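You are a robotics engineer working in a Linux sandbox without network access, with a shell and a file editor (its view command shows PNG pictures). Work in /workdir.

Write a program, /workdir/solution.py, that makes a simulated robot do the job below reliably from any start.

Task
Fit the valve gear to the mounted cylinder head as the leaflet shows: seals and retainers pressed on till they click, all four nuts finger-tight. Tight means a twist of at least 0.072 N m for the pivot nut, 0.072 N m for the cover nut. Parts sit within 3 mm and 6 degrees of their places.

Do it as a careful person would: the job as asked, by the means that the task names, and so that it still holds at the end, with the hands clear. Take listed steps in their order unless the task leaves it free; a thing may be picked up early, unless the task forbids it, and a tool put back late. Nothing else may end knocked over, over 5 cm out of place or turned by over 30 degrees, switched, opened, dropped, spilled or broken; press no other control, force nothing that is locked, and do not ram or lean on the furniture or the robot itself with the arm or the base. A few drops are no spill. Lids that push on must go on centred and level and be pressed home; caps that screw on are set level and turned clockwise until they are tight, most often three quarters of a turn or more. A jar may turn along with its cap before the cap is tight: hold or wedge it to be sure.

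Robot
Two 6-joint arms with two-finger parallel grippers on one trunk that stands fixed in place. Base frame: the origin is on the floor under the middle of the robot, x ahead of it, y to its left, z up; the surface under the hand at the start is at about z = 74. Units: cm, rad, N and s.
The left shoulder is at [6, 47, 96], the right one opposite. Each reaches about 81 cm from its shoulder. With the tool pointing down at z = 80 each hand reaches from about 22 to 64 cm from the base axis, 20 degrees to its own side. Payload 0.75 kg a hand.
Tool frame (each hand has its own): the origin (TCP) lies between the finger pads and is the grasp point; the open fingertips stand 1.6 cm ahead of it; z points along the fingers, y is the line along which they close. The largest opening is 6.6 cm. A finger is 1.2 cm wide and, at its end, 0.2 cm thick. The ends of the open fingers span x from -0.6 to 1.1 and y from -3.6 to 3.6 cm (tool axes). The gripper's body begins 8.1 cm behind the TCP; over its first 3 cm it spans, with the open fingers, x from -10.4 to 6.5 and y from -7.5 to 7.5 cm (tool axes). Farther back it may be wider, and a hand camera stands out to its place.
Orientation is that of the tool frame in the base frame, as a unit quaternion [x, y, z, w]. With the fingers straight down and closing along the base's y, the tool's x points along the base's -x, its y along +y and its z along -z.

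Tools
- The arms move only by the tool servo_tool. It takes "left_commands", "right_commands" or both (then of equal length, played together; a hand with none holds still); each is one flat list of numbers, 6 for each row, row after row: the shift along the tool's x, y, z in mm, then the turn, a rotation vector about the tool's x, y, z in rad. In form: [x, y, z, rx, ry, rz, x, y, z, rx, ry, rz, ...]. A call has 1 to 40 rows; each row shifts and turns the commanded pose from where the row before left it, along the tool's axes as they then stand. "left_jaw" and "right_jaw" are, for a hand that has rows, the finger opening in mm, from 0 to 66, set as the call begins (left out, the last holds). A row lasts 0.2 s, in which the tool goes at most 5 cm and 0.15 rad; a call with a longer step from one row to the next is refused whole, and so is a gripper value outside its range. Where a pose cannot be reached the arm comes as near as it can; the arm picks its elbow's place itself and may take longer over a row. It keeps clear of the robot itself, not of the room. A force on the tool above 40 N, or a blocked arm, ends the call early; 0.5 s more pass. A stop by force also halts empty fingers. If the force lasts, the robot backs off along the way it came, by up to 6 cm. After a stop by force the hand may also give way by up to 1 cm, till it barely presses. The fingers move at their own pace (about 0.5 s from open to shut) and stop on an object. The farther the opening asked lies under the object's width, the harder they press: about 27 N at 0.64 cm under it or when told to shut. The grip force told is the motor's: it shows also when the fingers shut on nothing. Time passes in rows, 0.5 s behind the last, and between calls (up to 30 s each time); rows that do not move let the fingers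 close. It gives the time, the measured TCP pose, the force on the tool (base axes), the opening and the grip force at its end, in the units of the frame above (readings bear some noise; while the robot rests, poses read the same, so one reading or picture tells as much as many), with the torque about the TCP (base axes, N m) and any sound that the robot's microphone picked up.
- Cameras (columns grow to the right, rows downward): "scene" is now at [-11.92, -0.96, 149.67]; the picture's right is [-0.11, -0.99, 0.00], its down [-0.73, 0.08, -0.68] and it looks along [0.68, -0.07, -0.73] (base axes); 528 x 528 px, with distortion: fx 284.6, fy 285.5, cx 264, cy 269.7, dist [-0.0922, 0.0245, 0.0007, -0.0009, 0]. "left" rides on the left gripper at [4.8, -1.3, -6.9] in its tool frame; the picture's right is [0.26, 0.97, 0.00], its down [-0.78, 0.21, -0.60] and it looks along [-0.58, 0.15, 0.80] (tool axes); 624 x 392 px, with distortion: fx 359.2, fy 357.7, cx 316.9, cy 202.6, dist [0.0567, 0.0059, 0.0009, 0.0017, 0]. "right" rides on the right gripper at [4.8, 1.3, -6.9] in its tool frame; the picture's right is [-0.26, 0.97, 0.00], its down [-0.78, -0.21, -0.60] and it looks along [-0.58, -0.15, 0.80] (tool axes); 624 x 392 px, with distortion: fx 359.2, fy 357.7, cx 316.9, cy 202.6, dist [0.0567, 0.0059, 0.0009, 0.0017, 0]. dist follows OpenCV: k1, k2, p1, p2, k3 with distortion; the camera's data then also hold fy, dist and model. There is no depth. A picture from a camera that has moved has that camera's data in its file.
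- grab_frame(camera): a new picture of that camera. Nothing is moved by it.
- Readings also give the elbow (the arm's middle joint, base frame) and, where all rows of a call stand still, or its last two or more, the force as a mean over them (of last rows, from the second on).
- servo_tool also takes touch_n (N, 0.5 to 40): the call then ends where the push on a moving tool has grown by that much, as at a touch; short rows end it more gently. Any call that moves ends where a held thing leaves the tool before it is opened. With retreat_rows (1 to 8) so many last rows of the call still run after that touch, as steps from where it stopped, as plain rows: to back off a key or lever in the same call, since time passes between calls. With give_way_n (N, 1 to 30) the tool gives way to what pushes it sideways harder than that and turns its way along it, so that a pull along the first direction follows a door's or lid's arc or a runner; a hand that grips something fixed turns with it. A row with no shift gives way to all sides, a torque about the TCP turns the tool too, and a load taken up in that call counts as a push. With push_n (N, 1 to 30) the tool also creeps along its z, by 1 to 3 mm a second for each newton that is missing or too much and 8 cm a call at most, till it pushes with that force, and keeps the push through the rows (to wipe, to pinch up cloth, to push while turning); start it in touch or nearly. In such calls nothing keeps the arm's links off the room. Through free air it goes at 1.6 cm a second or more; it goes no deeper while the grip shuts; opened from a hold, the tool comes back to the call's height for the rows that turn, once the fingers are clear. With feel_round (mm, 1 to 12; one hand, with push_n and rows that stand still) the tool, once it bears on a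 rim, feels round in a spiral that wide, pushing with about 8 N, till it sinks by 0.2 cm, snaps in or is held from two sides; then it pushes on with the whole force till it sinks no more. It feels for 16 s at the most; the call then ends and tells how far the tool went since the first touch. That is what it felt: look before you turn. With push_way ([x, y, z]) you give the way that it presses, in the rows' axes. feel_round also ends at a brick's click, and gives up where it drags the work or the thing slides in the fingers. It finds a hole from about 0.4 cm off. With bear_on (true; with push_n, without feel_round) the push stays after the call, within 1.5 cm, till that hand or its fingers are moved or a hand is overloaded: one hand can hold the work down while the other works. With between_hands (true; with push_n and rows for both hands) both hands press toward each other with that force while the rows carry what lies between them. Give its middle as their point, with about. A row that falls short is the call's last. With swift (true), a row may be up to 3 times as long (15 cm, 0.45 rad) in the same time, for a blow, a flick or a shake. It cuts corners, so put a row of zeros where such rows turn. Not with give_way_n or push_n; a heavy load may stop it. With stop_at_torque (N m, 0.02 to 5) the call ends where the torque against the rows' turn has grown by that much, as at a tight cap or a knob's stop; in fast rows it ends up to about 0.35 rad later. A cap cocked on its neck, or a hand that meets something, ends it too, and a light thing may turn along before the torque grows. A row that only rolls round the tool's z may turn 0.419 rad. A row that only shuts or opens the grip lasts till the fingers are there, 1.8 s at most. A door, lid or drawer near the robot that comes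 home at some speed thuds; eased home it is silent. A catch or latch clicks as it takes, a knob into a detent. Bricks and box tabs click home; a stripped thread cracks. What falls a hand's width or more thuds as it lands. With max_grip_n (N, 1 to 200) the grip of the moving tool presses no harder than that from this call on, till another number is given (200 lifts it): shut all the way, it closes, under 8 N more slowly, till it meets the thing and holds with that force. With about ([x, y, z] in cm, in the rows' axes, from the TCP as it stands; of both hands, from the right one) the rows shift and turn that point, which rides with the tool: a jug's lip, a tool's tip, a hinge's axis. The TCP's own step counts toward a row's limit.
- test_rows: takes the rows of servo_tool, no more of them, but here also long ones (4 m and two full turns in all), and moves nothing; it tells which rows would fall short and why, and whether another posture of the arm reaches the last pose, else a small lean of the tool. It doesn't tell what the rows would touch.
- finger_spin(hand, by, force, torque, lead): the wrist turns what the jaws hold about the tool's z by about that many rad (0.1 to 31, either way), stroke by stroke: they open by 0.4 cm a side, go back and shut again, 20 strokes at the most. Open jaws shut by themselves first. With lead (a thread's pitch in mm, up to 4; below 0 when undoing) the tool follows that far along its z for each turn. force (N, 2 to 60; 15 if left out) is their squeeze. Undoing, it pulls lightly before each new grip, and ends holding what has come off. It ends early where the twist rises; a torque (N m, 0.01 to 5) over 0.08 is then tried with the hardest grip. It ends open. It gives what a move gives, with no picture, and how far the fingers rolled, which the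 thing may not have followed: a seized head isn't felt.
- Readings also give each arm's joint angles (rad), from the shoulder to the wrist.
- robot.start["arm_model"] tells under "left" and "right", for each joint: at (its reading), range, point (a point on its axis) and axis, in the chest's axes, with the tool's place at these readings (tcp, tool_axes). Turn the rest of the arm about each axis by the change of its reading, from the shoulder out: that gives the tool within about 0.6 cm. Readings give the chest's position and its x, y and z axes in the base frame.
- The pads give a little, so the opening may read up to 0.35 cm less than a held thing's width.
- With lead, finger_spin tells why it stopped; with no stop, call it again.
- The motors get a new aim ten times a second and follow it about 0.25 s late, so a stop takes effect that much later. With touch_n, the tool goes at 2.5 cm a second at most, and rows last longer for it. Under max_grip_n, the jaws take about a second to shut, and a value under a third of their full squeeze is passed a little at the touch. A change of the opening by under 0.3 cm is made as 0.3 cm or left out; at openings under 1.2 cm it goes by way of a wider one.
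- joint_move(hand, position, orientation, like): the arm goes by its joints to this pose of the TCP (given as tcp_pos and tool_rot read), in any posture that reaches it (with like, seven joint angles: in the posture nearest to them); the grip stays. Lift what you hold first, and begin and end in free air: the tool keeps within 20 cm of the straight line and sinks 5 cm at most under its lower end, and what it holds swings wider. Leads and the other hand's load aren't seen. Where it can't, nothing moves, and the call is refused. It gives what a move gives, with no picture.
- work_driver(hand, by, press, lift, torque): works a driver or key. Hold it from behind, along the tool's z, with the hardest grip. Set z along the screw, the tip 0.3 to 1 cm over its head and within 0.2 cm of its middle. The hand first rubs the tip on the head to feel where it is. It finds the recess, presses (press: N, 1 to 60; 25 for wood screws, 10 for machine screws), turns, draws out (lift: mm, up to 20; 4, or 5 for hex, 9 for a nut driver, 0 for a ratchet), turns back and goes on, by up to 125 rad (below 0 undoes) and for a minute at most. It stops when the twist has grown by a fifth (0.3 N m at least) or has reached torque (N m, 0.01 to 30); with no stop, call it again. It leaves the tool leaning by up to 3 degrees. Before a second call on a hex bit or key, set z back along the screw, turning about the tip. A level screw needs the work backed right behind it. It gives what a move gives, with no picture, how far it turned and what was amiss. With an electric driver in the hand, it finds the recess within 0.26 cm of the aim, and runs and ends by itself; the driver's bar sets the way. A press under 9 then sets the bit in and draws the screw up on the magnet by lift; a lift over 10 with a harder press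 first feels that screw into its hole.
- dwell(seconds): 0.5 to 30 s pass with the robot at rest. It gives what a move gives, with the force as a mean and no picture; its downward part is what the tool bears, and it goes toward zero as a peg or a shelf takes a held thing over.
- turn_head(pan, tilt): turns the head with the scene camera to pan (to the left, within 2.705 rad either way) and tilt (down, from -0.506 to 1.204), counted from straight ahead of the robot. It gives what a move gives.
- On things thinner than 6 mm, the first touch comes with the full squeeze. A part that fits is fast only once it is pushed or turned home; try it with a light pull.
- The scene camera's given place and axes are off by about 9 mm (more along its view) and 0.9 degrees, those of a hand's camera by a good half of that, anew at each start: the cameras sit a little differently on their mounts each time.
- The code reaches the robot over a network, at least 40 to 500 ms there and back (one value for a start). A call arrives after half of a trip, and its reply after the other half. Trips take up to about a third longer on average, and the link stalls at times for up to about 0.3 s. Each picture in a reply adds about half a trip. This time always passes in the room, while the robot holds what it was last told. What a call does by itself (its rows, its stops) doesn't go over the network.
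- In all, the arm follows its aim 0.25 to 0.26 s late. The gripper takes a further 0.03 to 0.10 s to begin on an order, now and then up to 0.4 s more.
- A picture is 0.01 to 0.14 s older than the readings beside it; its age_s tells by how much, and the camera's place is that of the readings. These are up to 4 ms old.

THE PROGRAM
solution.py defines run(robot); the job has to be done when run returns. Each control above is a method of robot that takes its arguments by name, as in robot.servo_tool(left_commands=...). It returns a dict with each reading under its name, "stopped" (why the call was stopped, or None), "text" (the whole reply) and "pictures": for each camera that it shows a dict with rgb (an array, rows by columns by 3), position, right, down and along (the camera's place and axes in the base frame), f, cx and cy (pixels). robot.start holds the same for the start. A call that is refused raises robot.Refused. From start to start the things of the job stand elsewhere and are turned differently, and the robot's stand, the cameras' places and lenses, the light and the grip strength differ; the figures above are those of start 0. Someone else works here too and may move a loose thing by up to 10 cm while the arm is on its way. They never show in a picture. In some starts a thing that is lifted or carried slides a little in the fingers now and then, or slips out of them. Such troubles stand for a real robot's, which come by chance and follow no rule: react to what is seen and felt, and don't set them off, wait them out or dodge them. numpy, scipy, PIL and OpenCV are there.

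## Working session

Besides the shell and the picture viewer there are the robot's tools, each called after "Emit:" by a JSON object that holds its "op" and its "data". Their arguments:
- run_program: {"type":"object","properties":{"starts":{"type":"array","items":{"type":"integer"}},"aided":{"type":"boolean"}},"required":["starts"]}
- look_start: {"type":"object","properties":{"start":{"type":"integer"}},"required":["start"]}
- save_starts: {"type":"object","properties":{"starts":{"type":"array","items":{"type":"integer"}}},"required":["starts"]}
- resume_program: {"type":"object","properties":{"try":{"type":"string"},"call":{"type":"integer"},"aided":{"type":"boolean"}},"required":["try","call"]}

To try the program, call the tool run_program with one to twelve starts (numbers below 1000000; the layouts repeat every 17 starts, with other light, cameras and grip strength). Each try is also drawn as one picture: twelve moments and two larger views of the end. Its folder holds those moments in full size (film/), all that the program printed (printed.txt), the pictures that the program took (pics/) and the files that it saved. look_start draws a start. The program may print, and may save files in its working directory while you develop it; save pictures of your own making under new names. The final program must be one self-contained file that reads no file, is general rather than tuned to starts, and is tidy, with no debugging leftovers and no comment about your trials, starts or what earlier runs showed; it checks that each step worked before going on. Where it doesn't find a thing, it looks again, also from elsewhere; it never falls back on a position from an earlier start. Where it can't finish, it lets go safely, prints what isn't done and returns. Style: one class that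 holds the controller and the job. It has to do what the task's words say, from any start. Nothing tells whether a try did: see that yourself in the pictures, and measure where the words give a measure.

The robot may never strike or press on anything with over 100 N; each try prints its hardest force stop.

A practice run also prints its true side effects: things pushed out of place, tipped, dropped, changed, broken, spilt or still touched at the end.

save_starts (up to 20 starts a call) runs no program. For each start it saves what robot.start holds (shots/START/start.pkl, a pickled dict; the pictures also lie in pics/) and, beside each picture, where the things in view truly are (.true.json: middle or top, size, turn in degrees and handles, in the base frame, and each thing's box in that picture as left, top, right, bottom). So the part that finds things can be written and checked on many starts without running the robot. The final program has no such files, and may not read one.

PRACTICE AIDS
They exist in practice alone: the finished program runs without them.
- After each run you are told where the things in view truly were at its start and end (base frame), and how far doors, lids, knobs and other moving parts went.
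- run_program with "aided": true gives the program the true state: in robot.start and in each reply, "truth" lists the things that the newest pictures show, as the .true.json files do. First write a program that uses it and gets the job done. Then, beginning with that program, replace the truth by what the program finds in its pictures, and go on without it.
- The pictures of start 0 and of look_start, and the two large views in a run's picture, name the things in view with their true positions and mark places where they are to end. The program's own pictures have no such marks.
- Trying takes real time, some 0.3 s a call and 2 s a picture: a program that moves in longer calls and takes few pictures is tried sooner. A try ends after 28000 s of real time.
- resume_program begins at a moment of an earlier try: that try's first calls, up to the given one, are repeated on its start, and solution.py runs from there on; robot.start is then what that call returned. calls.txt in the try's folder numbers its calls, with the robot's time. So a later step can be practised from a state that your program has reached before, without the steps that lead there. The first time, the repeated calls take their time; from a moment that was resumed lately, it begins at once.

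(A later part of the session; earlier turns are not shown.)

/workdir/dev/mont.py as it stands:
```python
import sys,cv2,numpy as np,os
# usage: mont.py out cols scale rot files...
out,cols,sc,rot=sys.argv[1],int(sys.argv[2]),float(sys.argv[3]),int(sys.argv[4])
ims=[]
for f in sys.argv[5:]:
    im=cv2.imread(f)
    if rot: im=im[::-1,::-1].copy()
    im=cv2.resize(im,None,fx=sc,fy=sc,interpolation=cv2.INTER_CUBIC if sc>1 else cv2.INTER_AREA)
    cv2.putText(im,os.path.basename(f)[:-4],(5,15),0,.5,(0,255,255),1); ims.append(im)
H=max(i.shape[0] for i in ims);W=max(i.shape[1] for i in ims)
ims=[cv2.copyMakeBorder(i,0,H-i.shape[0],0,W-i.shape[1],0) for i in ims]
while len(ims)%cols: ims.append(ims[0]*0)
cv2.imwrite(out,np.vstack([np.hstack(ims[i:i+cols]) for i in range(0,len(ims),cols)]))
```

```bash
cd /workdir && cat src/f_see.py; sed -n 250,282p src/g_plan.py
```

```text
    # ------------------------------------------------------------------------- seeing

    def look(self, arm):
        """A hand's view; it also tells how a held thing lies in the fingers."""
        view = view_of(self.robot.grab_frame(camera=arm.name)["pictures"][arm.name])
        view.arm, view.q, view.opening = arm, arm.q.copy(), arm.opening
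        view.held = [(fingers_form(round(arm.opening, 2)), inv(arm.mount))]
        view.pose, arm.view = self.tool(arm) @ arm.mount, view
        if arm.holds:
            view.shows_load = self.in_hand(view)
            view.held.append((arm.holds.thing.form, inv(arm.mount) @ arm.holds.place))
        return view

    def in_hand(self, view):
        """Finds how the held thing lies between the fingers; tells whether the picture shows it."""
        held, tool = view.arm.holds, self.tool(view.arm, view.q)
        found = self.find_held(view, tool, held)
        if found.score > 0.35:
            held.place, held.seen = inv(tool) @ found.pose, True
        return found.score > 0.35

    def find_held(self, view, tool, held, play=0.0):
        """The best fit of a thing between a tool's fingers; play is the covariance of that tool's place in the view."""
        thing, scale, best = held.thing, min(held.thing.form.radius, 2), None
        thing.pose = tool @ held.place
        carry = carried_to(thing.pose[:3, 3], apply(tool, [0, 0, 1.4]))
        usual = (0.1, 1.5) if not (thing.name == "rod" and thing.base) else (0.03, 1.0) if held.seen else (0.1, 0.3)
        for shift, swing in (usual, (0.4, 6.0), (0.5, 15.0)):
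            spread = np.r_[shift, 0.03, shift, np.array([0.5, swing, 0.5]) * DEG * scale]
            found = self.search(view, thing, carry @ spread_along(tool, spread) @ carry.T + play)
            if best is None or found.score > best.score + 0.08:
                best = found
            if best.score > (0.6 if swing < 2 else 0.5) and best.surprise < 3:
                break
        if thing.name == "gasket":
            return self.rolled(view, tool, thing, best.pose, play)
        return self.swung(view, tool, thing, best, play) if thing.name == "rod" else best

    def rolled(self, view, tool, gasket, place, play):
        """The gasket may also roll about the bar by which it is held: the fit that explains most edges."""
        tip, normal, others = apply(tool, [0, 0, 1.5]), place[:3, 2], self.blockers(view, gasket)
        bar = unit(np.cross(tool[:3, 1], normal))
        axes, carry = np.c_[bar, np.cross(normal, bar), normal], carried_to(place[:3, 3], tip)
        cover = carry @ spread_along(axes, [0.15, 0.03, 0.1, 6 * DEG, 3 * DEG, 1 * DEG]) @ carry.T + play
        swings = [turn(axes @ [roll, pitch, 0] * DEG) for roll in range(-15, 16, 3) for pitch in (-3, 0, 3)]
        fits = [fit(view, gasket.form, place, cover, others, 6, pose(tip - swing @ tip, axes=swing) @ place, 6) for swing in swings]
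        return max(fits, key=lambda f: (f.score - 0.5) * f.length - 0.3 * f.surprise ** 2)

    def swung(self, view, tool, rod, found, play):
        """A rod's foot may have swung aside while its top looks the same: the fit that explains clearly more edges."""
        top, others = apply(found.pose, 10.75 * UP), self.blockers(view, rod)
        carry = carried_to(found.pose[:3, 3], top)
        cover = carry @ spread_along(tool, [0.15, 0.03, 0.15, 0.7 * DEG, 10 * DEG, 0.7 * DEG]) @ carry.T + play
        swings = [turn(tool[:3, 1] * angle * DEG) for angle in np.arange(-24, 24.1, 1.5)]
        fits = [fit(view, rod.form, found.pose, cover, others, 5, pose(top - swing @ top, axes=swing) @ found.pose, 6)
                for swing in swings]
        return max([found, *fits], key=lambda f: (f.score - 0.45) * f.length + 3 * (f is found))

    @staticmethod
    def weight_of(view, info, place):
        """What a fit tells of how a part stands to the head, whose own distance the view leaves in doubt."""
        ray = np.r_[unit(place[:3, 3] - view.pose[:3, 3]), 0, 0, 0]
        noise = np.diag(np.repeat([0.03, 0.3 * DEG], 3) ** 2) + np.outer(ray, ray) * 0.2 ** 2
        return info - info @ np.linalg.solve(info + np.linalg.inv(noise), info)

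    def watch(self, arm):
        """The other hand's view of this one at work, with the camera's pose in the frame of the base; None if it fails."""
        view, tool = self.look(self.partner(arm)), self.tool(arm)
        view.held += [(fingers_form(round(arm.opening, 1), True), inv(view.pose) @ tool),
                      (arm.holds.thing.form, inv(view.pose) @ tool @ arm.holds.place)]
        found = self.sight(view, arm.holds.base, 0.45)
        if found:
            view.eye, view.held = inv(found.pose) @ view.pose, view.held[:2]
        return found and view

    def cross_check(self, own, other):
        """Joins what both hands' cameras show of a held part; tells whether the other one's view helped."""
        held, tool, spread = own.arm.holds, self.tool(own.arm), np.repeat([0.3, 2 * DEG], 3)
        other.pose, own.held = held.frame @ other.eye, own.held[:1]
        second = self.find_held(other, tool, held, np.diag(spread ** 2 / 5))
        if second.score < 0.5 or second.length < 20:
            return False
        first = fit(own, held.thing.form, second.pose, spread, self.blockers(own, held.thing), 5)
        rows = [(self.weight_of(view, found.info, second.pose), step_between(second.pose, found.measured))
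                for view, found in ((own, first), (other, second)) if found.score > 0.45]
        step = np.linalg.solve(np.diag(spread ** -2.0) + sum(w for w, _ in rows), sum(w @ miss for w, miss in rows))
        self.note("    crossed", first.score, second.score, second.length, step_between(tool @ held.place, nudged(second.pose, step)) * np.repeat([10, 1 / DEG], 3))
        held.place = inv(tool) @ nudged(second.pose, step)
        return True

    def find_mount(self, arm, views):
        """Finds the camera's place on the hand from the fingertips' outlines; tells whether they fit."""
        cover = spread_along(arm.mount, [0.7, 0.7, 1.2, *[0.6 * DEG] * 3])
        across, along = np.linspace(-2.4, 2.4, 7), np.linspace(-2.8, 2.8, 15)
        places = [pose(arm.mount[:3, :3] @ shift) for shift in itertools.product(across, across, along)]
        shown = [(Record(**{**vars(view), "pose": arm.mount, "held": []}), fingers_form(round(view.opening, 2)))
                 for view in views]
        starts = [fit(view, form, np.eye(4), cover, start=start).pose
                  for view, form in shown[-3:] for start in sweep(view, form, places, 22, keep=8)]
        fits = max(([fit(view, form, np.eye(4), cover, reach=5, start=start) for view, form in shown] for start in starts),
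                   key=lambda row: sum(f.score for f in row))
        self.note("fingers", np.array([f.score for f in fits]), np.array([f.pose[2, 3] for f in fits]))
        if np.mean([f.score for f in fits]) < (0.6 if len(views) < 6 else 0.53):
            return False
        info = np.linalg.inv(cover) + sum(f.info for f in fits)
        step = np.linalg.solve(info, sum(f.info @ step_between(np.eye(4), f.measured) for f in fits))
        arm.mount = inv(nudged(np.eye(4), step)) @ arm.mount
        for view in views:
            view.held = [(view.held[0][0], inv(arm.mount))]
            view.pose = self.tool(arm, view.q) @ arm.mount
        return True

    def new_thing(self, name, place, doubt=2.0, sure=1.0):
        """A thing that stands on the table about here."""
        toppled = lean_of(place) > 1
        height, tilt = (0.4, 0.08) if name == "gasket" else (0.03, 0.015) if toppled else (0.01, 0.001)
        turned = 1e-3 if PERIOD[name] == 0 and abs(place[2, 2]) > 0.99 else 0.15
        spread = np.array([doubt, doubt, height, tilt, tilt, turned])
        return Record(name=name, form=self.forms[name], pose=place, rest=place, spread=spread, slots=None, seat=None,
                      base=None, sure=sure)

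    def forget(self, thing):
        """Strikes a thing, and what rests on it, from the list."""
        if thing:
            self.things = [other for other in self.things if other is not thing and other.base is not thing]
            if thing.seat:
                thing.seat.part = None

    def lose(self, thing, dropped):
        """Notes that a thing has to be found anew, and whether it may have toppled."""
        self.forget(thing)
        self.lost_at, self.barren = middle_of(thing), []
        if dropped:
            self.dropped.add(thing.name)

    def sight_noise(self, view, thing):
        """What the arm's play and a picture's blur add to a sighting, as a covariance."""
        eye, point = view.pose[:3, 3], thing.pose[:3, 3]
        rates = carried_to(point, self.tool(view.arm, view.q)[:3, 3]) * np.repeat([0.035, 0.1 * DEG], 3)
        ray, pixel = point - eye, norm(point - eye) / (view.f * thing.form.radius)
        depth = np.r_[ray * 0.5 * pixel, 0, 0, 0]
        return rates @ rates.T + np.outer(depth, depth) + np.diag(np.repeat([0, pixel], 3) ** 2)

    def doubt_of(self, view, thing):
        """The covariance of the pose at which this view should show the thing."""
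        rates = self.error_rates(view.arm, view.q, thing.pose[:3, 3])
        if thing.slots is None:
            cover = rates @ self.belief[np.ix_(view.arm.slots, view.arm.slots)] @ rates.T + np.diag(thing.spread ** 2)
        else:
            slots, rates = np.r_[view.arm.slots, thing.slots], np.c_[rates, -np.eye(6)]
            cover = rates @ self.belief[np.ix_(slots, slots)] @ rates.T
        return 2 * (cover + self.sight_noise(view, thing))

    def blockers(self, view, thing):
        """The things that may stand between the camera and this one."""
        eye, middle = view.pose[:3, 3], middle_of(thing)
        out = []
        for other in self.things:
            to = middle_of(other) - eye
            along = np.clip(to @ unit(middle - eye), 0, norm(middle - eye))
            if other is not thing and norm(to - unit(middle - eye) * along) < other.form.radius + thing.form.radius:
                out.append((other.form, other.pose))
        return out

    def search(self, view, thing, cover):
        """The best fit of a thing's shape within its doubt."""
        ray = middle_of(thing) - view.pose[:3, 3]
        flat, size = np.eye(3) - np.outer(unit(ray), unit(ray)), thing.form.radius * view.f / norm(ray)
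        across = math.sqrt(np.linalg.eigvalsh(flat @ cover[:3, :3] @ flat)[-1]) * view.f / norm(ray)
        depth = math.sqrt(unit(ray) @ cover[:3, :3] @ unit(ray))
        others, starts = self.blockers(view, thing), [thing.pose]
        if across > 4:
            shares = (0, -0.8, 0.8, -1.6, 1.6) if depth / norm(ray) * size > 2.5 else (0,)
            places = [shifted(thing.pose, unit(ray) * depth * share) for share in shares]
            starts = sweep(view, thing.form, places, min(2.5 * across + 4, 110), others)
        fits = [fit(view, thing.form, thing.pose, cover, others, min(8.0, 3 + 2 * across), start) for start in starts]
        return max(fits, key=lambda f: f.score * min(f.length, 12) / 12 - 0.004 * f.surprise ** 2)

    def sight(self, view, thing, least):
        """Looks for a thing where it is believed to be; a sighting corrects it and the arm's errors."""
        view.pose = self.tool(view.arm, view.q) @ view.arm.mount
        if thing.name == "stand":
            thing.form = stand_form([rod.offset[1, 3] for rod in self.things if rod.base is thing])
        cover = self.doubt_of(view, thing)
        found = self.search(view, thing, cover)
        if found.score < 0.85 * usual_score(thing.name, thing.pose) and found.length >= 8:
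            wider = self.search(view, thing, cover + np.diag(np.repeat([0.1, 0], 3)))
            found = wider if wider.score > found.score + 0.1 else found
        if found.score < least or found.length < 8 or found.surprise > 5:
            return None
        self.record(view, thing, found)
        return found

    def pose_in(self, view, thing):
        """The pose of the head or the stand as this very view shows it."""
        found = self.sight(view, thing, 0.3)
        return found.pose if found else thing.pose

    def record(self, view, thing, found):
        spin = np.r_[0, 0, 0, thing.pose[:3, 2]] * (PERIOD[thing.name] == 0)
        noise = self.sight_noise(view, thing) + np.outer(spin, spin) + np.eye(6) * 1e-9
        weight = found.info - found.info @ np.linalg.solve(found.info + np.linalg.inv(noise), found.info)
        if thing.slots is None:
            thing.pose = thing.rest = nudged(thing.rest, step_between(thing.rest, found.pose) * [1, 1, 0, 0, 0, 1])
            thing.spread = np.r_[5, 5, thing.spread[2:]]
        relative = inv(view.pose) @ found.pose
        self.sightings.append(Record(arm=view.arm, q=view.q, thing=thing, weight=weight,
                                     relative=inv(view.pose) @ found.measured))
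        self.calibrate()
        view.pose = self.tool(view.arm, view.q) @ view.arm.mount
        found.pose = view.pose @ relative

    def calibrate(self):
        """Solves for the arms' errors and the things' poses that explain all sightings best."""
        things = list({id(s.thing): s.thing for s in self.sightings}.values())
        for k, thing in enumerate(things):
            thing.slots = np.arange(6) + 36 + 6 * k
        stiffness = 1 / np.concatenate([ERROR_SPREAD, ERROR_SPREAD] + [thing.spread for thing in things]) ** 2
        for _ in range(6):
            info = np.diag(stiffness)
            pull = -stiffness * np.concatenate([arm.error for arm in self.arms]
                                               + [step_between(thing.rest, thing.pose) for thing in things])
            for s in self.sightings:
                seen = self.tool(s.arm, s.q) @ s.arm.mount @ s.relative
                miss = step_between(s.thing.pose, seen)
                slots, rates = np.r_[s.arm.slots, s.thing.slots], np.c_[self.error_rates(s.arm, s.q, seen[:3, 3]), -np.eye(6)]
                s.misfit = math.sqrt(max(miss @ s.weight @ miss, 0))
                weighted = rates.T @ s.weight * min(1, 4 / (s.misfit + 1e-9))
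                info[np.ix_(slots, slots)] += weighted @ rates
                pull[slots] -= weighted @ miss
            self.belief = np.linalg.inv(info)
            step = self.belief @ pull
            for arm in self.arms:
                arm.error = arm.error + step[arm.slots]
            for thing in things:
                thing.pose = nudged(thing.pose, step[thing.slots])
            if step @ info @ step < 1:
                break
        for thing in self.things:
            if thing.base:
                thing.pose = thing.base.pose @ thing.offset
        for x, y in itertools.product(np.arange(radius - 23, 10, 1.5), np.arange(radius - 38, 38 - radius, 2)):
            place = apply(self.head.pose, [x, y, 0]) * [1, 1, 0] + TABLE * UP
            room = np.linalg.norm(taken - place, axis=1).min() - 0.75 * radius
            if room > 0.8 and max(-x, abs(y) - 5) > 9 + 0.7 * radius:
                rows.append((min(room, 4.0) - 0.08 * abs(place[1]) - 0.1 * abs(place[0] - 37), place))
        for _, place in sorted(rows, key=lambda row: -row[0]):
            if len(chosen) < count and all(norm(place - other) > 4 for other in chosen):
                chosen.append(place)
        return chosen

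    def free_holes(self):
        """The stand's empty holes, as seats."""
        return [seat("rod", stand, 0, y, 0.4, [3.4], 0.6, 0.12) for stand in self.things if stand.name == "stand"
                for y in (2, -2) if not any(rod.base is stand and rod.offset[1, 3] * y > 0 for rod in self.things)]

    def free_poses(self, thing):
        """Ways to leave a thing for a while, each as the poses in which it looks the same."""
        yaws = np.arange(0, PERIOD[thing.name] or 1e-3, 15 * DEG)
        if thing.name == "rod":
            poses = [hole.base.pose @ hole.place for hole in self.free_holes()]
        elif thing.name == "gasket":
            poses = [sticks.pose @ pose(0.8 * UP, yaw) for sticks in self.things if sticks.name == "sticks" for yaw in yaws]
        else:
            taken = self.footprints(thing)
            poses = [pose(place, yaw) for place in self.free_places(thing, 11) for yaw in yaws]
            poses = [place for place in poses if gap_to(thing.form, apply(inv(place), taken), 1.0) > 0.8]
        return [self.turns_of(place, PERIOD[thing.name] or 20 * DEG) for place in poses]

    def plan_righting(self, thing):
        """How to pinch a toppled part so that the hand can then turn it upright, or nearly."""
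        rows, places = [], self.free_places(thing, 5)
        for arm, (point, line, width), side, tilt, over in itertools.product(
                self.arms, pinches_of(thing.name), (1, -1), np.array([10, 20, 30, 35, 40, 45]) * DEG, (0, 1)):
```

```bash
cd /workdir && awk '/CHECKPOINT 07/{f=1} f' runs/053_start120/log.txt | grep -v "finds\|explored\|shove option\|head score\|  v[0-9]* rod" | cut -c1-160 | sed -n 34,85p; echo ======;  awk '/CHECKPOINT 07/{f=1} f' runs/053_start117/log.txt | grep -v "finds\|explored\|shove option\|head score\|  v[0-9]* rod" | cut -c1-160 | sed -n 34,60p
```

```text
830 #358     swung score 0.90 len 29 [-0.4 -0.2  0. ] [-0.1  0.2 -0. ]
830 #358   v98 rocker score 0.77 len 98 sur 1.2 mm [ 0.  -0.1 -2.7] deg [1.2 1.  1.7]
830 #358 WATCH 0.3 0.13
836 #361     swung score 0.88 len 29 [0. 0. 0.] [ 0. -0. -0.]
836 #361     swung score 0.75 len 76 [-0.5 -1.  -0.7] [-0.1  0.3  0.4]
836 #361     crossed 0.88 0.75 76.08 [-0.07 -0.07 -1.25  0.03  0.08  0.54]
858 #370     swung score 0.82 len 28 [ 0.4 -0.1  0.2] [-0.3 -0.3  0.1]
862 #372     swung score 0.87 len 28 [0.1 0.1 0. ] [ 0.  -0.1 -0. ]
862 #372   after TRUE [9.5 3.7 0. ] yaw 46 tilt 0 expected [9.46 2.05]
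862 #372 SHOVE rocker [59.99 25.25] [1.02 2.45 0.  ] left rod 19.69 True
862 #372   before TRUE [9.5 3.7 0. ] yaw 46 tilt 0
881 #374     swung score 0.85 len 28 [-0.  -0.1  0. ] [-0.   0.  -0.1]
881 #374   v103 rocker score 0.77 len 107 sur 1.2 mm [ 0.1  1.5 -2.8] deg [1.1 1.  0.9]
881 #374 WATCH 0.3 0.17
885 #377     swung score 0.85 len 28 [0.1 0.1 0. ] [ 0.  -0.1 -0. ]
885 #377     swung score 0.74 len 49 [-0.8  0.6  0. ] [0.5 0.9 0.3]
885 #377     crossed 0.88 0.74 49.89 [-0.46  0.04  0.5   0.04  0.52  0.28]
910 #385     swung score 0.71 len 30 [0.8 0.4 0.3] [ 0.4 -0.6 -0. ]
916 #387     swung score 0.90 len 30 [-0.  -0.4  0.1] [-0.2  0.  -0.1]
921 #389     swung score 0.80 len 29 [-0.1  0.1 -0. ] [ 0.1  0.  -0. ]
924 #391     swung score 0.79 len 30 [ 0.1 -0.   0. ] [ 0. -0. -0.]
927 #393     swung score 0.90 len 30 [0.2 0.  0.1] [ 0.  -0.1 -0.1]
927 #393   after TRUE [9.7 4.4 0. ] yaw 42 tilt 0 expected [9.49 3.77]
927 #394     swung score 0.91 len 30 [-0.  0.  0.] [ 0.  0. -0.]
938 #396     swung score 0.85 len 34 [-2.8 -1.9 -0.1] [-1.   1.5 -0. ]
938 #396   v112 stand score 0.90 len 127 sur 0.7 mm [-0.  -0.2 -1. ] deg [-0.2 -0.2  0.1]
940 #397 WATCH 0.3 inf
940 #398     swung score 0.79 len 37 [-1.5 -1.  -0. ] [-0.6  0.8 -0. ]
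940 #398   v113 stand score 0.88 len 134 sur 2.1 mm [ 0.5 -0.2 -1.7] deg [-1.  -0.9  0. ]
944 #401     over 3.40 mm [0.3 0.1] z 3.65 deg [ 0.1 -0.  -0.2] F [-5.  0.  0.] w 0.46
961 #405     swung score 0.63 len 37 [-2.6  3.1 -0.1] [ 1.8  1.5 -0. ]
961 #405   v114 stand score 0.86 len 149 sur 0.9 mm [-0.1  0.2 -1.1] deg [-0.   0.1 -0.1]
961 #405     past mm [0.7 3.7] z 3.07 deg [ 0.9 -0.2 -0. ] F [ 2.  0. 18.] w 0.46 TRUE [-9.3 24.3  3.4] yaw -10 tilt 2
963 #407     swung score 0.67 len 34 [2.9 1.  0.1] [ 0.5 -1.6 -0.2]
963 #407   v115 stand score 0.81 len 158 sur 1.1 mm [-0.3  0.  -1.5] deg [0.  0.1 0. ]
966 #409     over 3.40 mm [-0.1  0.1] z 3.64 deg [-0. -0. -0.] F [ 6. -1. -1.] w 0.46
982 #413     swung score 0.71 len 32 [0.1 1.8 0. ] [ 1.  -0.1 -0.2]
982 #413   v116 stand score 0.75 len 147 sur 1.2 mm [ 0.5 -0.3 -1.4] deg [ 0.  -0.3  0.3]
982 #413     past mm [2.7 2.2] z 2.95 deg [ 1.  -0.4 -0.5] F [ 2. -1. 15.] w 0.46 TRUE [-9.5 24.   3.4] yaw -10 tilt 3
985 #415     swung score 0.71 len 34 [ 0.1  0.1 -0. ] [ 0.  -0.2 -0.2]
985 #415   v117 stand score 0.85 len 152 sur 2.0 mm [ 0.4 -0.5 -1.7] deg [-1.  -0.8 -0. ]
988 #418     over 3.40 mm [ 0.3 -0.6] z 3.66 deg [ 0.1  0.  -0.1] F [-7.  0. -1.] w 0.46
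1005 #422     swung score 0.70 len 29 [-2.6  1.9 -0. ] [ 1.   1.6 -0.2]
1005 #422   v118 stand score 0.85 len 148 sur 0.9 mm [-0.2  0.1 -1.1] deg [ 0.1  0.2 -0.1]
1005 #422     past mm [-1.7  2.8] z 2.84 deg [ 0.1  0.4 -0.1] F [ 2.  1. 15.] w 0.46 TRUE [-9.9 24.2  3.4] yaw -10 tilt 5
1007 #423     down mm [5.8 1.3] z 2.68 deg [ 0.1 -1.   0. ] F [ 3.  2. 18.] w 0.46
1007 #424     swung score 0.69 len 35 [-6.7  1.3 -0. ] [ 0.7  4.  -0.3]
1007 #424   v119 stand score 0.78 len 169 sur 1.0 mm [-0.2  0.1 -1.2] deg [-0.1 -0.1  0.2]
1007 #425   !! servo_tool ['heard: thud']
1012 #426 PLAN rod [41.   45.61] left t0 B c0.0 at[0. 0.] h100>160 
1035 #428   v120 stand score 0.81 len 153 sur 0.9 mm [-0.1  0.  -1.4] deg [ 0.1 -0.1  0.1]
1035 #428    lean 0.2 41.79 0.39 TRUE [-9.5 20.   0.4] yaw 0 tilt 0
======
879 #342     swung score 0.69 len 66 [-0.7 -1.1 -0. ] [-0.6  0.4  0.1]
879 #342   v88 stand score 0.82 len 105 sur 0.9 mm [-0.4 -0.3 -1.3] deg [ 0.1 -0.1 -0.1]
881 #343     over 3.40 mm [0.  0.3] z 3.92 deg [ 0.   0.2 -0.2] F [-2.  0.  1.] w 0.46
899 #347     swung score 0.66 len 65 [-3.6 -0.4  0.1] [-0.2  2.1 -0.1]
899 #347   v89 stand score 0.84 len 135 sur 0.9 mm [-0.1 -0.6 -0.9] deg [-0.1 -0.2  0.1]
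899 #347     past mm [ 2.7 -0.6] z 3.07 deg [ 0.2 -1.8  0. ] F [-2.  1. 15.] w 0.49 TRUE [-9.2 24.5  3.4] yaw 0 tilt 5
902 #349     swung score 0.70 len 64 [ 1.7 -0.5 -0. ] [-0.3 -1.1  0.1]
902 #349   v90 stand score 0.85 len 101 sur 0.9 mm [-0.5 -0.5 -1. ] deg [-0.1  0.1  0.1]
905 #351     over 3.40 mm [ 0.7 -0.7] z 3.7 deg [ 0.  -0.  -0.1] F [-2.  0.  2.] w 0.46
923 #355     swung score 0.65 len 61 [-3.1 -0.3 -0.1] [-0.2  1.8  0. ]
923 #355   v91 stand score 0.84 len 140 sur 0.8 mm [-0.1 -0.2 -1. ] deg [-0.1 -0.1  0.1]
923 #355     past mm [ 3.1 -0.1] z 2.97 deg [ 0.3 -1.8  0.4] F [-0.  0. 16.] w 0.49 TRUE [-9.3 24.4  3.4] yaw -1 tilt 3
926 #357     swung score 0.67 len 63 [ 0.7 -0.9 -0. ] [-0.5 -0.5  0.1]
926 #357   v92 stand score 0.81 len 134 sur 0.8 mm [-0.1 -0.5 -0.8] deg [-0.1 -0.2  0. ]
928 #358     over 3.40 mm [0.7 0.4] z 3.84 deg [-0.1 -0.1 -0.2] F [ 6. -0. -1.] w 0.46
946 #362     swung score 0.69 len 56 [-4.8 -1.6  0.1] [-0.9  2.8 -0.1]
946 #362   v93 stand score 0.81 len 146 sur 0.9 mm [ 0.1 -0.  -1. ] deg [-0.1 -0.2  0.1]
946 #362     past mm [5.3 2.5] z 2.93 deg [ 0.8 -2.7  0. ] F [-1.  0. 15.] w 0.49 TRUE [-9.4 24.2  3.4] yaw -2 tilt 3
948 #364     swung score 0.67 len 60 [ 1.9 -0.2 -0.2] [-0.1 -1.2  0.1]
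948 #364   v94 stand score 0.86 len 109 sur 0.7 mm [-0.4 -0.2 -0.7] deg [ 0.2 -0.  -0. ]
951 #365     over 3.40 mm [-1.2 -0.5] z 3.76 deg [-0.1  0.   0.1] F [ 7.  0. -0.] w 0.46
968 #369     swung score 0.69 len 55 [-3.1 -1.   0.1] [-0.6  1.7 -0. ]
968 #369   v95 stand score 0.82 len 148 sur 0.9 mm [-0.1 -0.  -1. ] deg [-0.1 -0.1  0.1]
968 #369     past mm [3.  0.7] z 2.89 deg [ 0.2 -1.9  0.1] F [-1.  2. 13.] w 0.46 TRUE [-9.3 24.3  3.4] yaw -2 tilt 3
972 #370     down mm [-4.  -1.4] z 2.87 deg [-0.3  1.2  0. ] F [ 2.  1. 12.] w 0.49
972 #371     swung score 0.69 len 50 [-4. -0. -0.] [-0.   2.3 -0. ]
972 #371   v96 stand score 0.86 len 143 sur 0.7 mm [-0.2 -0.1 -0.8] deg [ 0.2 -0.2 -0. ]
```

```bash
cd /workdir && python3 dev/mont.py /tmp/a.png 2 0.8 0 runs/053_start117/v085.jpg runs/053_start117/v086.jpg runs/053_start117/v087.jpg runs/053_start120/v111.jpg runs/053_start120/v112.jpg runs/053_start120/v113.jpg
```

```text
(no output)
```

View /tmp/a.png

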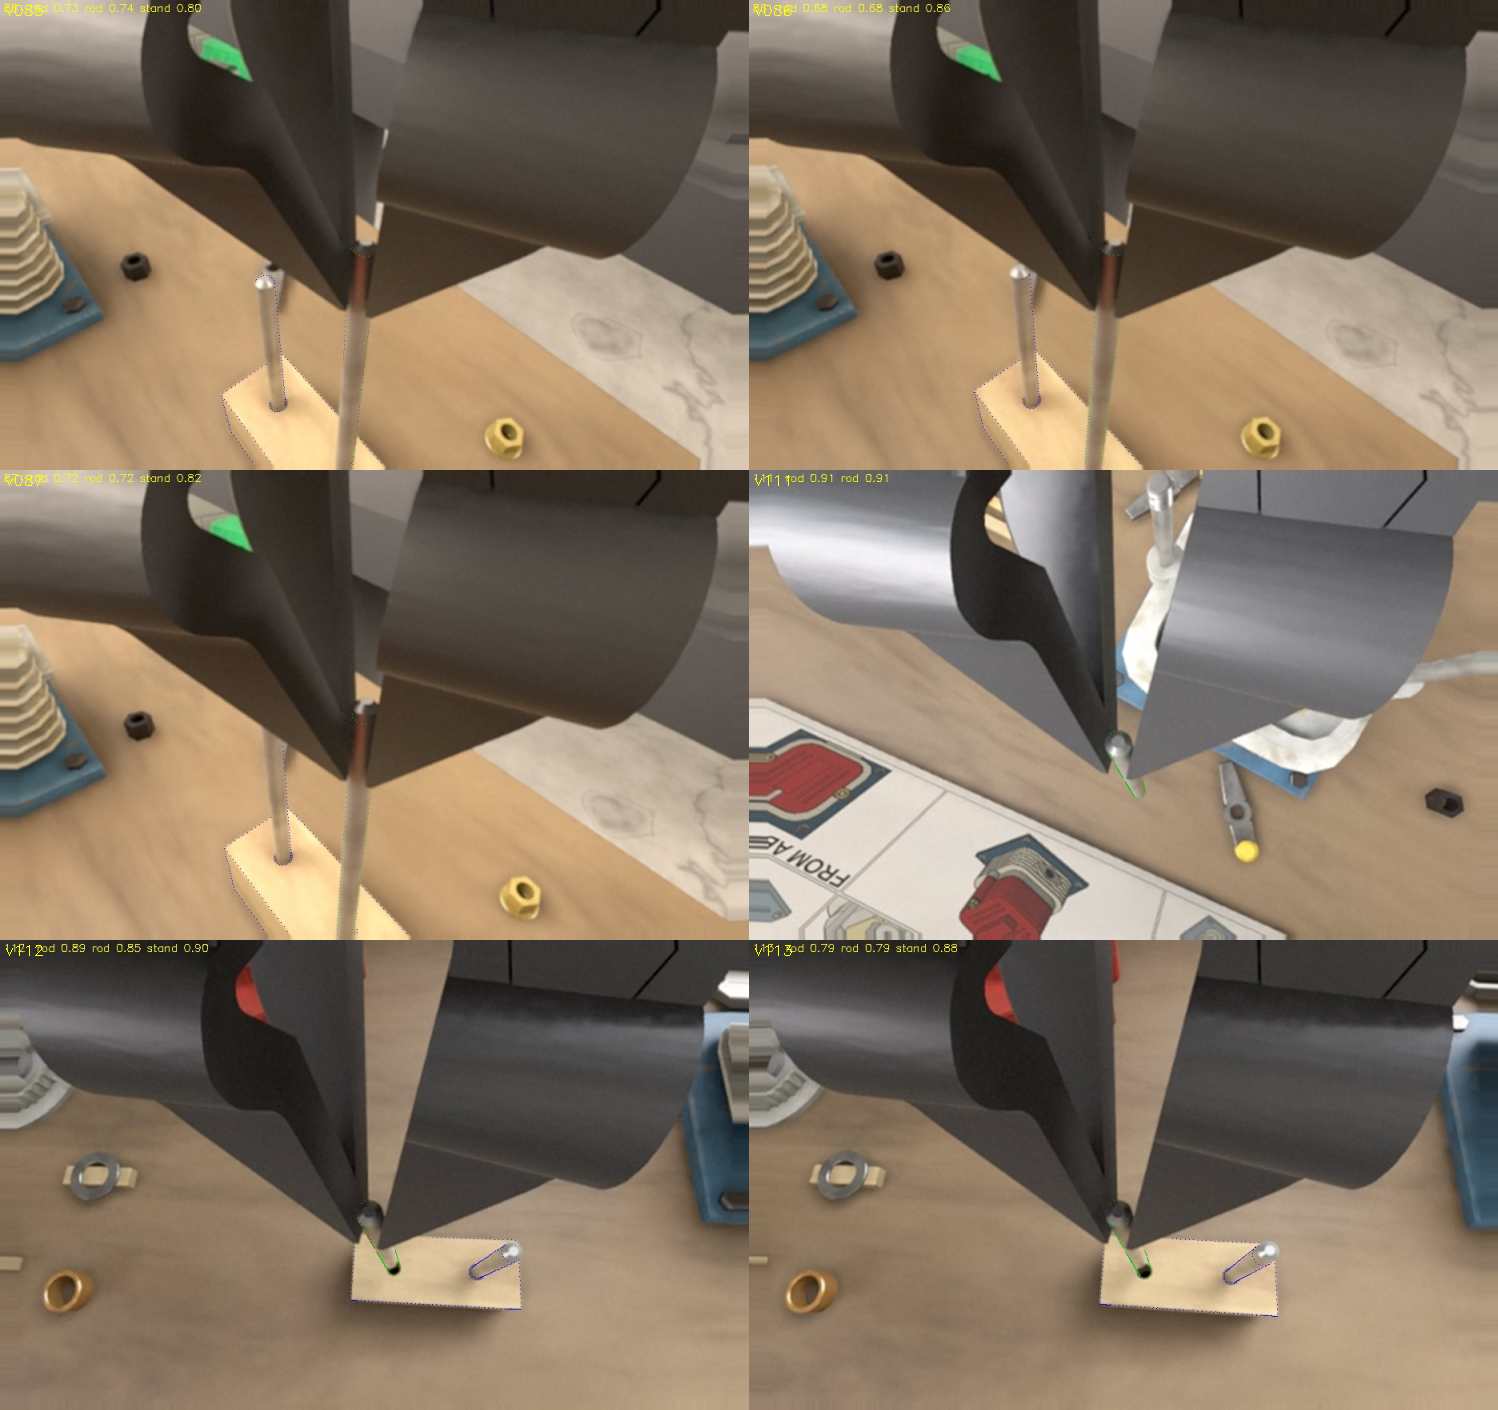

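```bash
cd /workdir && for d in runs/04[5-9]* runs/05*; do s=${d##*start}; l=$(grep -h " SHOVE" $d/log.txt 2>/dev/null | sed 's/.*SHOVE \([a-z ]*\) \[.*\] \(left\|right\) \([a-z]*\) \([0-9]*\).* \(True\|False\)/\1:\2:\3:\4\5/' | uniq -c | tr -s ' ' | tr '\n' ';'); [ -n "$l" ] && echo "L$((s%17)) $(basename $d) $l"; done | sort -V | cut -c1-230
```

```text
L1 045_start69  3 rocker:left:rod:20True; 1 rocker:left:rod:19True;
L1 047_start86  1 rocker:left:rod:20False; 1 rocker:left:rod:17False; 1 rocker:left:rod:12False; 1 rocker:left:rod:19False;
L1 053_start120  1 rocker:left:rod:20True; 3 rocker:left:rod:19True;
L4 045_start72  1 retainer:left:rod:35True; 1 retainer:left:rod:50True;
L4 046_start72  1 retainer:left:rod:35True; 1 retainer:left:rod:40False;
L4 047_start89  2 retainer:left:rod:35False; 1 retainer:left:rod:25False; 1 retainer:left:rod:26False; 1 retainer:left:rod:27False; 3 retainer:left:rod:40False;
L4 053_start123  2 retainer:left:rod:40False; 1 retainer:left:rod:35False; 1 retainer:left:rod:32False;
L5 045_start73  3 cover:left:fingers:20True;
L5 047_start90  1 cover:left:fingers:10True; 2 cover:left:fingers:20True;
L7 045_start75  3 pivot nut:right:rod:30True;
L7 047_start92  1 pivot nut:right:rod:30False; 1 pivot nut:right:rod:22False; 1 pivot nut:right:rod:23False;
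L7 053_start126  1 pivot nut:right:rod:30False; 1 pivot nut:right:rod:40False; 1 pivot nut:right:rod:39False; 1 pivot nut:right:rod:36False;
L8 045_start76  1 rocker:right:rod:70True;
L8 049_start93  1 rocker:right:rod:55False; 1 rocker:right:rod:50False; 2 rocker:right:rod:52False; 1 rocker:right:rod:50False; 1 rocker:right:rod:48False; 1 rocker:right:rod:47False;
L8 049_start110  1 rocker:right:rod:55False; 1 rocker:right:rod:42False; 1 rocker:right:rod:50False; 1 rocker:right:rod:60False;
L8 050_start93  1 rocker:right:rod:55False;
L8 050_start110  1 rocker:right:rod:55False;
L8 051_start93  1 rocker:right:rod:60False;
L8 052_start110  1 rocker:right:rod:65False;
L8 053_start127  1 rocker:right:rod:60False; 1 rocker:right:rod:65True; 1 rocker:right:rod:60False; 1 rocker:right:rod:70False; 1 rocker:right:rod:66False; 1 rocker:right:rod:67False; 1 rocker:right:rod:69False;
L13 045_start81  1 rocker:right:fingers:30True; 1 rocker:right:fingers:20True;
L14 045_start82  1 spring:left:rod:30True; 1 rocker:right:fingers:40True; 1 rocker:right:fingers:30True; 1 rocker:right:fingers:20True; 1 pivot nut:right:rod:15True; 1 cover nut:right:rod:30True; 1 cover nut:right:rod:29True; 1 co
L14 053_start116  1 rocker:right:fingers:40True; 1 rocker:right:fingers:30True; 1 pivot nut:right:rod:15False; 1 pivot nut:right:rod:11False; 1 pivot nut:right:rod:12False; 2 cover nut:right:rod:30False;
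L15 045_start83  2 cover nut:left:rod:20True; 1 cover nut:left:rod:35True; 1 cover nut:left:rod:34True; 1 cover nut:left:rod:35True; 1 cover nut:left:rod:36True; 2 cover nut:left:rod:37True;
L15 053_start117  1 cover nut:left:rod:20False;
```

```bash
cd /workdir && awk '/CHECKPOINT 07/{f=1} f' runs/053_start126/log.txt | grep -v "finds\|shove option\|head score\|  v[0-9]* rod\|swung\|stand score" | cut -c1-170 | head -64
```

```text
552 #295 CHECKPOINT 07 call 295
552 #295 SHOVE pivot nut [59.24 -9.01] [ 2.96 -2.91  0.  ] right rod 30.0 False
552 #295   before TRUE [ 9.4 -1.3  0. ] yaw 134 tilt 0
578 #297    lean 0.77 43.8 0.32 TRUE [-9.5 20.   0.4] yaw 0 tilt 0
578 #297   v72 rocker score 0.00 len 0 sur 0.0 mm [0. 0. 0.] deg [0. 0. 0.]
578 #297   v72 cover score 0.72 len 255 sur 0.9 mm [ 1.   2.4 -1.5] deg [0.4 0.  0.2]
580 #299    lean 0.69 57.24 0.26 TRUE [-9.5 20.   0.4] yaw 0 tilt 0
586 #304 gripped rod 0.47 33.2
592 #307   v74 pivot nut score 0.00 len 0 sur 0.0 mm [0. 0. 0.] deg [0. 0. 0.]
592 #307 WATCH 0.33 0.12
596 #310     crossed 0.79 0.85 71.93 [ 1.83  2.25 -0.75  1.23 -0.81  0.27]
619 #318 explored right 108.3 {'pivot nut': 1}
630 #321 explored right 108.18 {'pivot nut': 1}
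642 #324 explored right 106.5 {'pivot nut': 1}
654 #326 explored right 98.9 {'pivot nut': 1}
657 #328 explored right 96.74 {'pivot nut': 1}
662 #330 explored right 94.31 {'pivot nut': 1}
662 #330   after TRUE [11.9 -3.4  0. ] yaw 150 tilt 0 expected [11.75 -3.9 ]
671 #333 TROUBLE a pose is out of reach
671 #333 CHECKPOINT t01 call 333
699 #347    examined rod [36.49 -4.86 74.3 ] [36.43 -4.86 73.93] 1.04 90.16 TRUE [-13.4   2.9  -0.1] yaw 69 tilt 90
699 #347 explored right 74.68 {'pivot nut': 1}
713 #349 explored right 56.91 {'pivot nut': 1}
722 #351 explored right 47.6 {'pivot nut': 1}
732 #353 explored right 41.46 {'pivot nut': 1}
743 #355 explored right 37.37 {'pivot nut': 1}
755 #357 explored right 34.43 {}
755 #357 SHOVE pivot nut [ 61.83 -10.98] [-1.   -2.46  0.  ] right rod 40.0 False
755 #357   before TRUE [11.9 -3.4  0. ] yaw 150 tilt 0
791 #359    lean 0.81 45.06 0.23 TRUE [-9.5 24.   0.4] yaw 0 tilt 0
791 #359   v94 cover score 0.71 len 356 sur 1.0 mm [ 0.9  0.5 -1.6] deg [0.2 0.1 0.1]
793 #361    lean 0.68 50.22 0.35 TRUE [-9.5 24.   0.4] yaw 0 tilt 0
800 #367 gripped rod 0.47 32.9
805 #370   v96 pivot nut score 0.00 len 0 sur 0.0 mm [0. 0. 0.] deg [0. 0. 0.]
805 #370 WATCH 0.33 0.12
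809 #373     crossed 0.84 0.95 45.27 [-0.19 -0.16 -0.26  0.19 -0.19 -0.23]
832 #382 explored right 116.75 {'pivot nut': 1}
842 #384 explored right 113.65 {'pivot nut': 1}
848 #386 explored right 109.23 {'pivot nut': 1}
854 #388 explored right 107.65 {'pivot nut': 1}
858 #390 explored right 106.78 {'pivot nut': 1}
861 #392 explored right 88.96 {}
861 #392   after TRUE [11.5 -5.4  0. ] yaw 146 tilt 0 expected [10.9  -5.32]
861 #392 SHOVE pivot nut [ 61.53 -12.96] [2.65 0.02 0.  ] right rod 39.2 False
861 #392   before TRUE [11.5 -5.4  0. ] yaw 146 tilt 0
872 #394   v105 pivot nut score 0.00 len 0 sur 0.0 mm [0. 0. 0.] deg [0. 0. 0.]
872 #394 WATCH 0.34 0.12
876 #397     crossed 0.78 0.85 77.31 [ 2.39  3.41 -0.09  2.56 -1.77  0.05]
896 #405 explored right 104.54 {'pivot nut': 1}
902 #407 explored right 92.06 {}
902 #407   after TRUE [13.3 -5.   0. ] yaw 140 tilt 0 expected [13.52 -5.36]
902 #407 SHOVE pivot nut [ 63.23 -12.62] [ 1.89 -1.86  0.  ] right rod 36.26 False
902 #407   before TRUE [13.3 -5.   0. ] yaw 140 tilt 0
914 #409   v110 pivot nut score 0.00 len 0 sur 0.0 mm [0. 0. 0.] deg [0. 0. 0.]
914 #409 WATCH 0.33 0.12
919 #412     crossed 0.9 0.85 55.26 [-3.39 -1.34  1.37 -0.67  1.74 -0.35]
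940 #420 explored right 92.96 {}
940 #420   after TRUE [14.7 -6.2  0. ] yaw 146 tilt 0 expected [14.56 -6.48]
955 #426 TROUBLE no hand can take the rod
955 #426 CHECKPOINT t02 call 426
997 #433    examined rod [36.46 -4.87 74.3 ] [36.53 -4.96 74.44] 1.05 90.14 TRUE [-13.4   2.9  -0.1] yaw 69 tilt 90
997 #433 explored right 73.5 {'rod': 1}
1011 #435 explored right 53.26 {'rod': 1}
1027 #441    examined rod [ 37.67 -15.74  74.3 ] [ 37.6  -15.64  74.15] 0.92 89.28 TRUE [-12.3  -8.   -0.1] yaw -109 tilt 90
```

```bash
cd /workdir && awk '/#330   after/{f=1} f' runs/053_start126/log.txt | cut -c1-170 | head -12; echo ...;  awk '/#420   after/{f=1} f' runs/053_start126/log.txt | grep -v "finds\|shove option\|head score\|  v[0-9]* rod\|stand score" | cut -c1-170 | head -70
```

```text
662 #330   after TRUE [11.9 -3.4  0. ] yaw 150 tilt 0 expected [11.75 -3.9 ]
662 #331   v83 rod score 0.80 len 44 sur 0.9 mm [-0.7 -1.7  1.1] deg [-1.2  0.4 -0. ]
662 #331     swung score 0.80 len 54 [-0.6 -1.6  0.9] [-0.9  0.3 -0.1]
671 #333   v84 rod score 0.79 len 44 sur 2.2 mm [3.9 5.5 0.2] deg [ 3.2 -2.2 -0.2]
671 #333     swung score 0.84 len 51 [ 7.6 12.9 -0.9] [ 7.6 -4.4 -0.3]
671 #333   v84 stand score 0.82 len 31 sur 0.9 mm [ 0.3 -0.3 -0.5] deg [-0.   0.2 -0. ]
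671 #333 TROUBLE a pose is out of reach
671 #333 CHECKPOINT t01 call 333
674 #336   v85 rod score 0.85 len 56 sur 0.5 mm [ 0.1 -0.   0.1] deg [-0.1 -0.1 -0. ]
674 #336     swung score 0.85 len 56 [ 0.1 -0.   0.1] [-0.1 -0.1 -0. ]
693 #343   v86 head score 0.62 len 404 sur 0.8 mm [-0.6  0.3  0.4] deg [0.  0.2 0.2]
693 #343    finds [('rod', 1.05, 90), ('rocker', 0.95, 0), ('pivot nut', 1.01, 0)]
...
940 #420   after TRUE [14.7 -6.2  0. ] yaw 146 tilt 0 expected [14.56 -6.48]
940 #421     swung score 0.89 len 49 [0.  0.4 1.3] [ 0.8 -0.2  0.1]
955 #426 TROUBLE no hand can take the rod
955 #426 CHECKPOINT t02 call 426
997 #433    examined rod [36.46 -4.87 74.3 ] [36.53 -4.96 74.44] 1.05 90.14 TRUE [-13.4   2.9  -0.1] yaw 69 tilt 90
997 #433 explored right 73.5 {'rod': 1}
1011 #435 explored right 53.26 {'rod': 1}
1027 #441    examined rod [ 37.67 -15.74  74.3 ] [ 37.6  -15.64  74.15] 0.92 89.28 TRUE [-12.3  -8.   -0.1] yaw -109 tilt 90
1027 #441 explored right 44.09 {}
1027 #441 TROUBLE no hand can take the rod
1027 #441 CHECKPOINT t03 call 441
1076 #448    examined rod [ 37.77 -15.74  74.3 ] [ 37.88 -15.77  74.05] 0.96 90.56 TRUE [-12.3  -8.   -0.1] yaw -109 tilt 90
1076 #448 explored right 76.76 {'rod': 1}
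1099 #454    examined rod [36.48 -5.38 74.3 ] [36.74 -4.55 74.31] 1.2 90.9 TRUE [-13.4   2.9  -0.1] yaw 69 tilt 90
1099 #454 explored right 53.66 {}
1099 #454 TROUBLE no hand can take the rod
1099 #454 CHECKPOINT t04 call 454
1145 #461    examined rod [36.48 -4.82 74.3 ] [36.53 -4.98 74.42] 1.06 90.36 TRUE [-13.4   2.9  -0.1] yaw 69 tilt 90
1160 #465    examined rod [ 37.67 -15.76  74.3 ] [ 37.8  -15.77  74.11] 0.95 90.79 TRUE [-12.3  -8.   -0.1] yaw -109 tilt 90
1160 #465 explored right 80.88 {}
1160 #465 TROUBLE no hand can take the rod
1160 #465 CHECKPOINT t05 call 465
1206 #472    examined rod [ 37.68 -15.56  74.3 ] [ 37.6  -15.67  74.05] 1.07 89.74 TRUE [-12.3  -8.   -0.1] yaw -109 tilt 90
1206 #472 explored right 82.48 {'rod': 1}
1231 #478    examined rod [35.88 -6.59 74.3 ] [36.54 -4.89 74.52] 0.94 91.14 TRUE [-12.3  -8.   -0.1] yaw -109 tilt 90
1231 #478 explored right 57.83 {}
1231 #478 PLAN rod [34.59 -9.98] right t45 A c9.7 at[0.4 0.2] h-111>0 
1258 #480   v139 pivot nut score 0.92 len 63 sur 0.2 mm [0.5 0.1 0. ] deg [-0.3  0.5  0.7]
1258 #480   v139 rocker score 0.08 len 32 sur 2.9 mm [  3.7 -26.9   0.2] deg [ 0.  -0.1 13.7]
1258 #480   v139 rocker score 0.08 len 35 sur 2.8 mm [  3.2 -26.9  -1.5] deg [ 0.1 -0.  12.6]
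1267 #487 gripped rod 0.47 32.8
1276 #490     swung score 0.88 len 33 [ 6.9  0.3 -0. ] [ 0.1 -3.7 -0.3]
1278 #491 WATCH 0.33 0.11
1282 #494     swung score 0.94 len 34 [ 2.  -0.4  0. ] [-0.2 -1.  -0.1]
1282 #494     swung score 0.80 len 61 [-5.5  0.4 -2.1] [0.2 3.6 0.1]
1282 #494     crossed 0.95 0.8 61.88 [-5.41  0.48 -2.21  0.33  3.67 -0.21]
1287 #497     over 9.50 mm [ 0.5 -0.1] z 9.88 deg [-0.2  0.2  0.1] F [ 7.  9. -0.] w 0.47
1290 #501     swung score 0.96 len 33 [ 3.9 -0.4  0. ] [-0.2 -2.1 -0.1]
1290 #501     swung score 0.76 len 58 [-3.9 -0.4 -1.1] [0.1 2.  0.2]
1290 #501     crossed 0.98 0.76 58.27 [-3.82  0.36 -1.02  0.2   2.05 -0.13]
1290 #501     past mm [0.3 0.3] z 8.95 deg [ 0.1  0.1 -0. ] F [0. 1. 2.] w 0.47 TRUE [3.  2.2 9.1] yaw -167 tilt 180
1294 #504     over 8.40 mm [ 0.3 -0.2] z 8.7 deg [ 0.  -0.  -0.1] F [2. 2. 3.] w 0.47
1303 #508     swung score 0.94 len 41 [ 6.  -0.1  0.1] [ 0.  -3.2  0.1]
1303 #508     swung score 0.78 len 52 [-4.4 -0.3 -0.7] [-0.   2.4  0.1]
1303 #508     crossed 0.97 0.78 52.95 [-4.37  0.33 -0.59  0.14  2.47 -0.21]
1303 #508     past mm [ 0.1 -0.1] z 7.79 deg [-0.  -0.7 -0.3] F [ 0.  2. -1.] w 0.47 TRUE [2.9 2.2 8.1] yaw -167 tilt 180
1306 #509     down mm [ 0.1 -0.6] z 6.78 deg [-0.3 -0.1  0.2] F [1. 1. 2.] w 0.47
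1308 #510     down mm [ 0.6 -0.5] z 5.9 deg [-0.2 -0.1  0.1] F [1. 2. 3.] w 0.47
1310 #511     down mm [ 0.3 -0.8] z 5.0 deg [-0.2 -0.1 -0. ] F [2. 3. 2.] w 0.47
1312 #512     down mm [-0.  -1.3] z 4.13 deg [-0.3 -0.  -0. ] F [-0. -0.  2.] w 0.47
1314 #513     down mm [ 0.1 -0.2] z 3.22 deg [-0.2 -0.   0. ] F [1. 1. 2.] w 0.47
1314 #514     down mm [ 0.1 -0.2] z 2.83 deg [-0.3  0.   0.1] F [-0.  1.  2.] w 0.47
1324 #519 INSPECT v148 rod score 0.81 sure 0.86 len 14 seat 0.86 other 0.58 [2.79 2.19 1.77] yaw -30 tilt 2 True TRUE [2.9 2.2 1.6] yaw -167 tilt 180
1324 #519 DONE rod TRUE [2.9 2.2 1.6] yaw -167 tilt 180
1324 #519 CHECKPOINT 08 call 519
1324 #519 TROUBLE no hand can take the rod
1324 #519 CHECKPOINT t06 call 519
1366 #526    examined rod [ 37.65 -15.75  74.3 ] [ 37.61 -15.75  74.  ] 0.94 89.52 TRUE [-12.3  -8.   -0.1] yaw -109 tilt 90
1366 #526 explored right 82.26 {}
1366 #526 TROUBLE no hand can take the rod
1366 #526 CHECKPOINT t07 call 526
1414 #533    examined rod [ 37.91 -15.69  74.3 ] [ 37.68 -15.78  74.55] 0.96 90.45 TRUE [-12.3  -8.   -0.1] yaw -109 tilt 90
1414 #533 explored right 80.49 {}
1414 #533 PLAN rod [ 35.84 -20.91] right t45 B c8.6 at[0.4 0.2] h-108>110 
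1446 #535   v155 pivot nut score 0.93 len 54 sur 1.1 mm [0.  1.1 0.2] deg [-0.2  0.8  2. ]
1446 #535 TROUBLE the rod lies otherwise than it seemed from afar
1446 #535 CHECKPOINT t08 call 535
1448 #536 TROUBLE no hand can take the rod
1448 #536 CHECKPOINT t09 call 536
1497 #543    examined rod [ 37.71 -15.76  74.3 ] [ 37.71 -15.78  74.57] 0.93 89.07 TRUE [-12.3  -8.   -0.1] yaw -109 tilt 90
```

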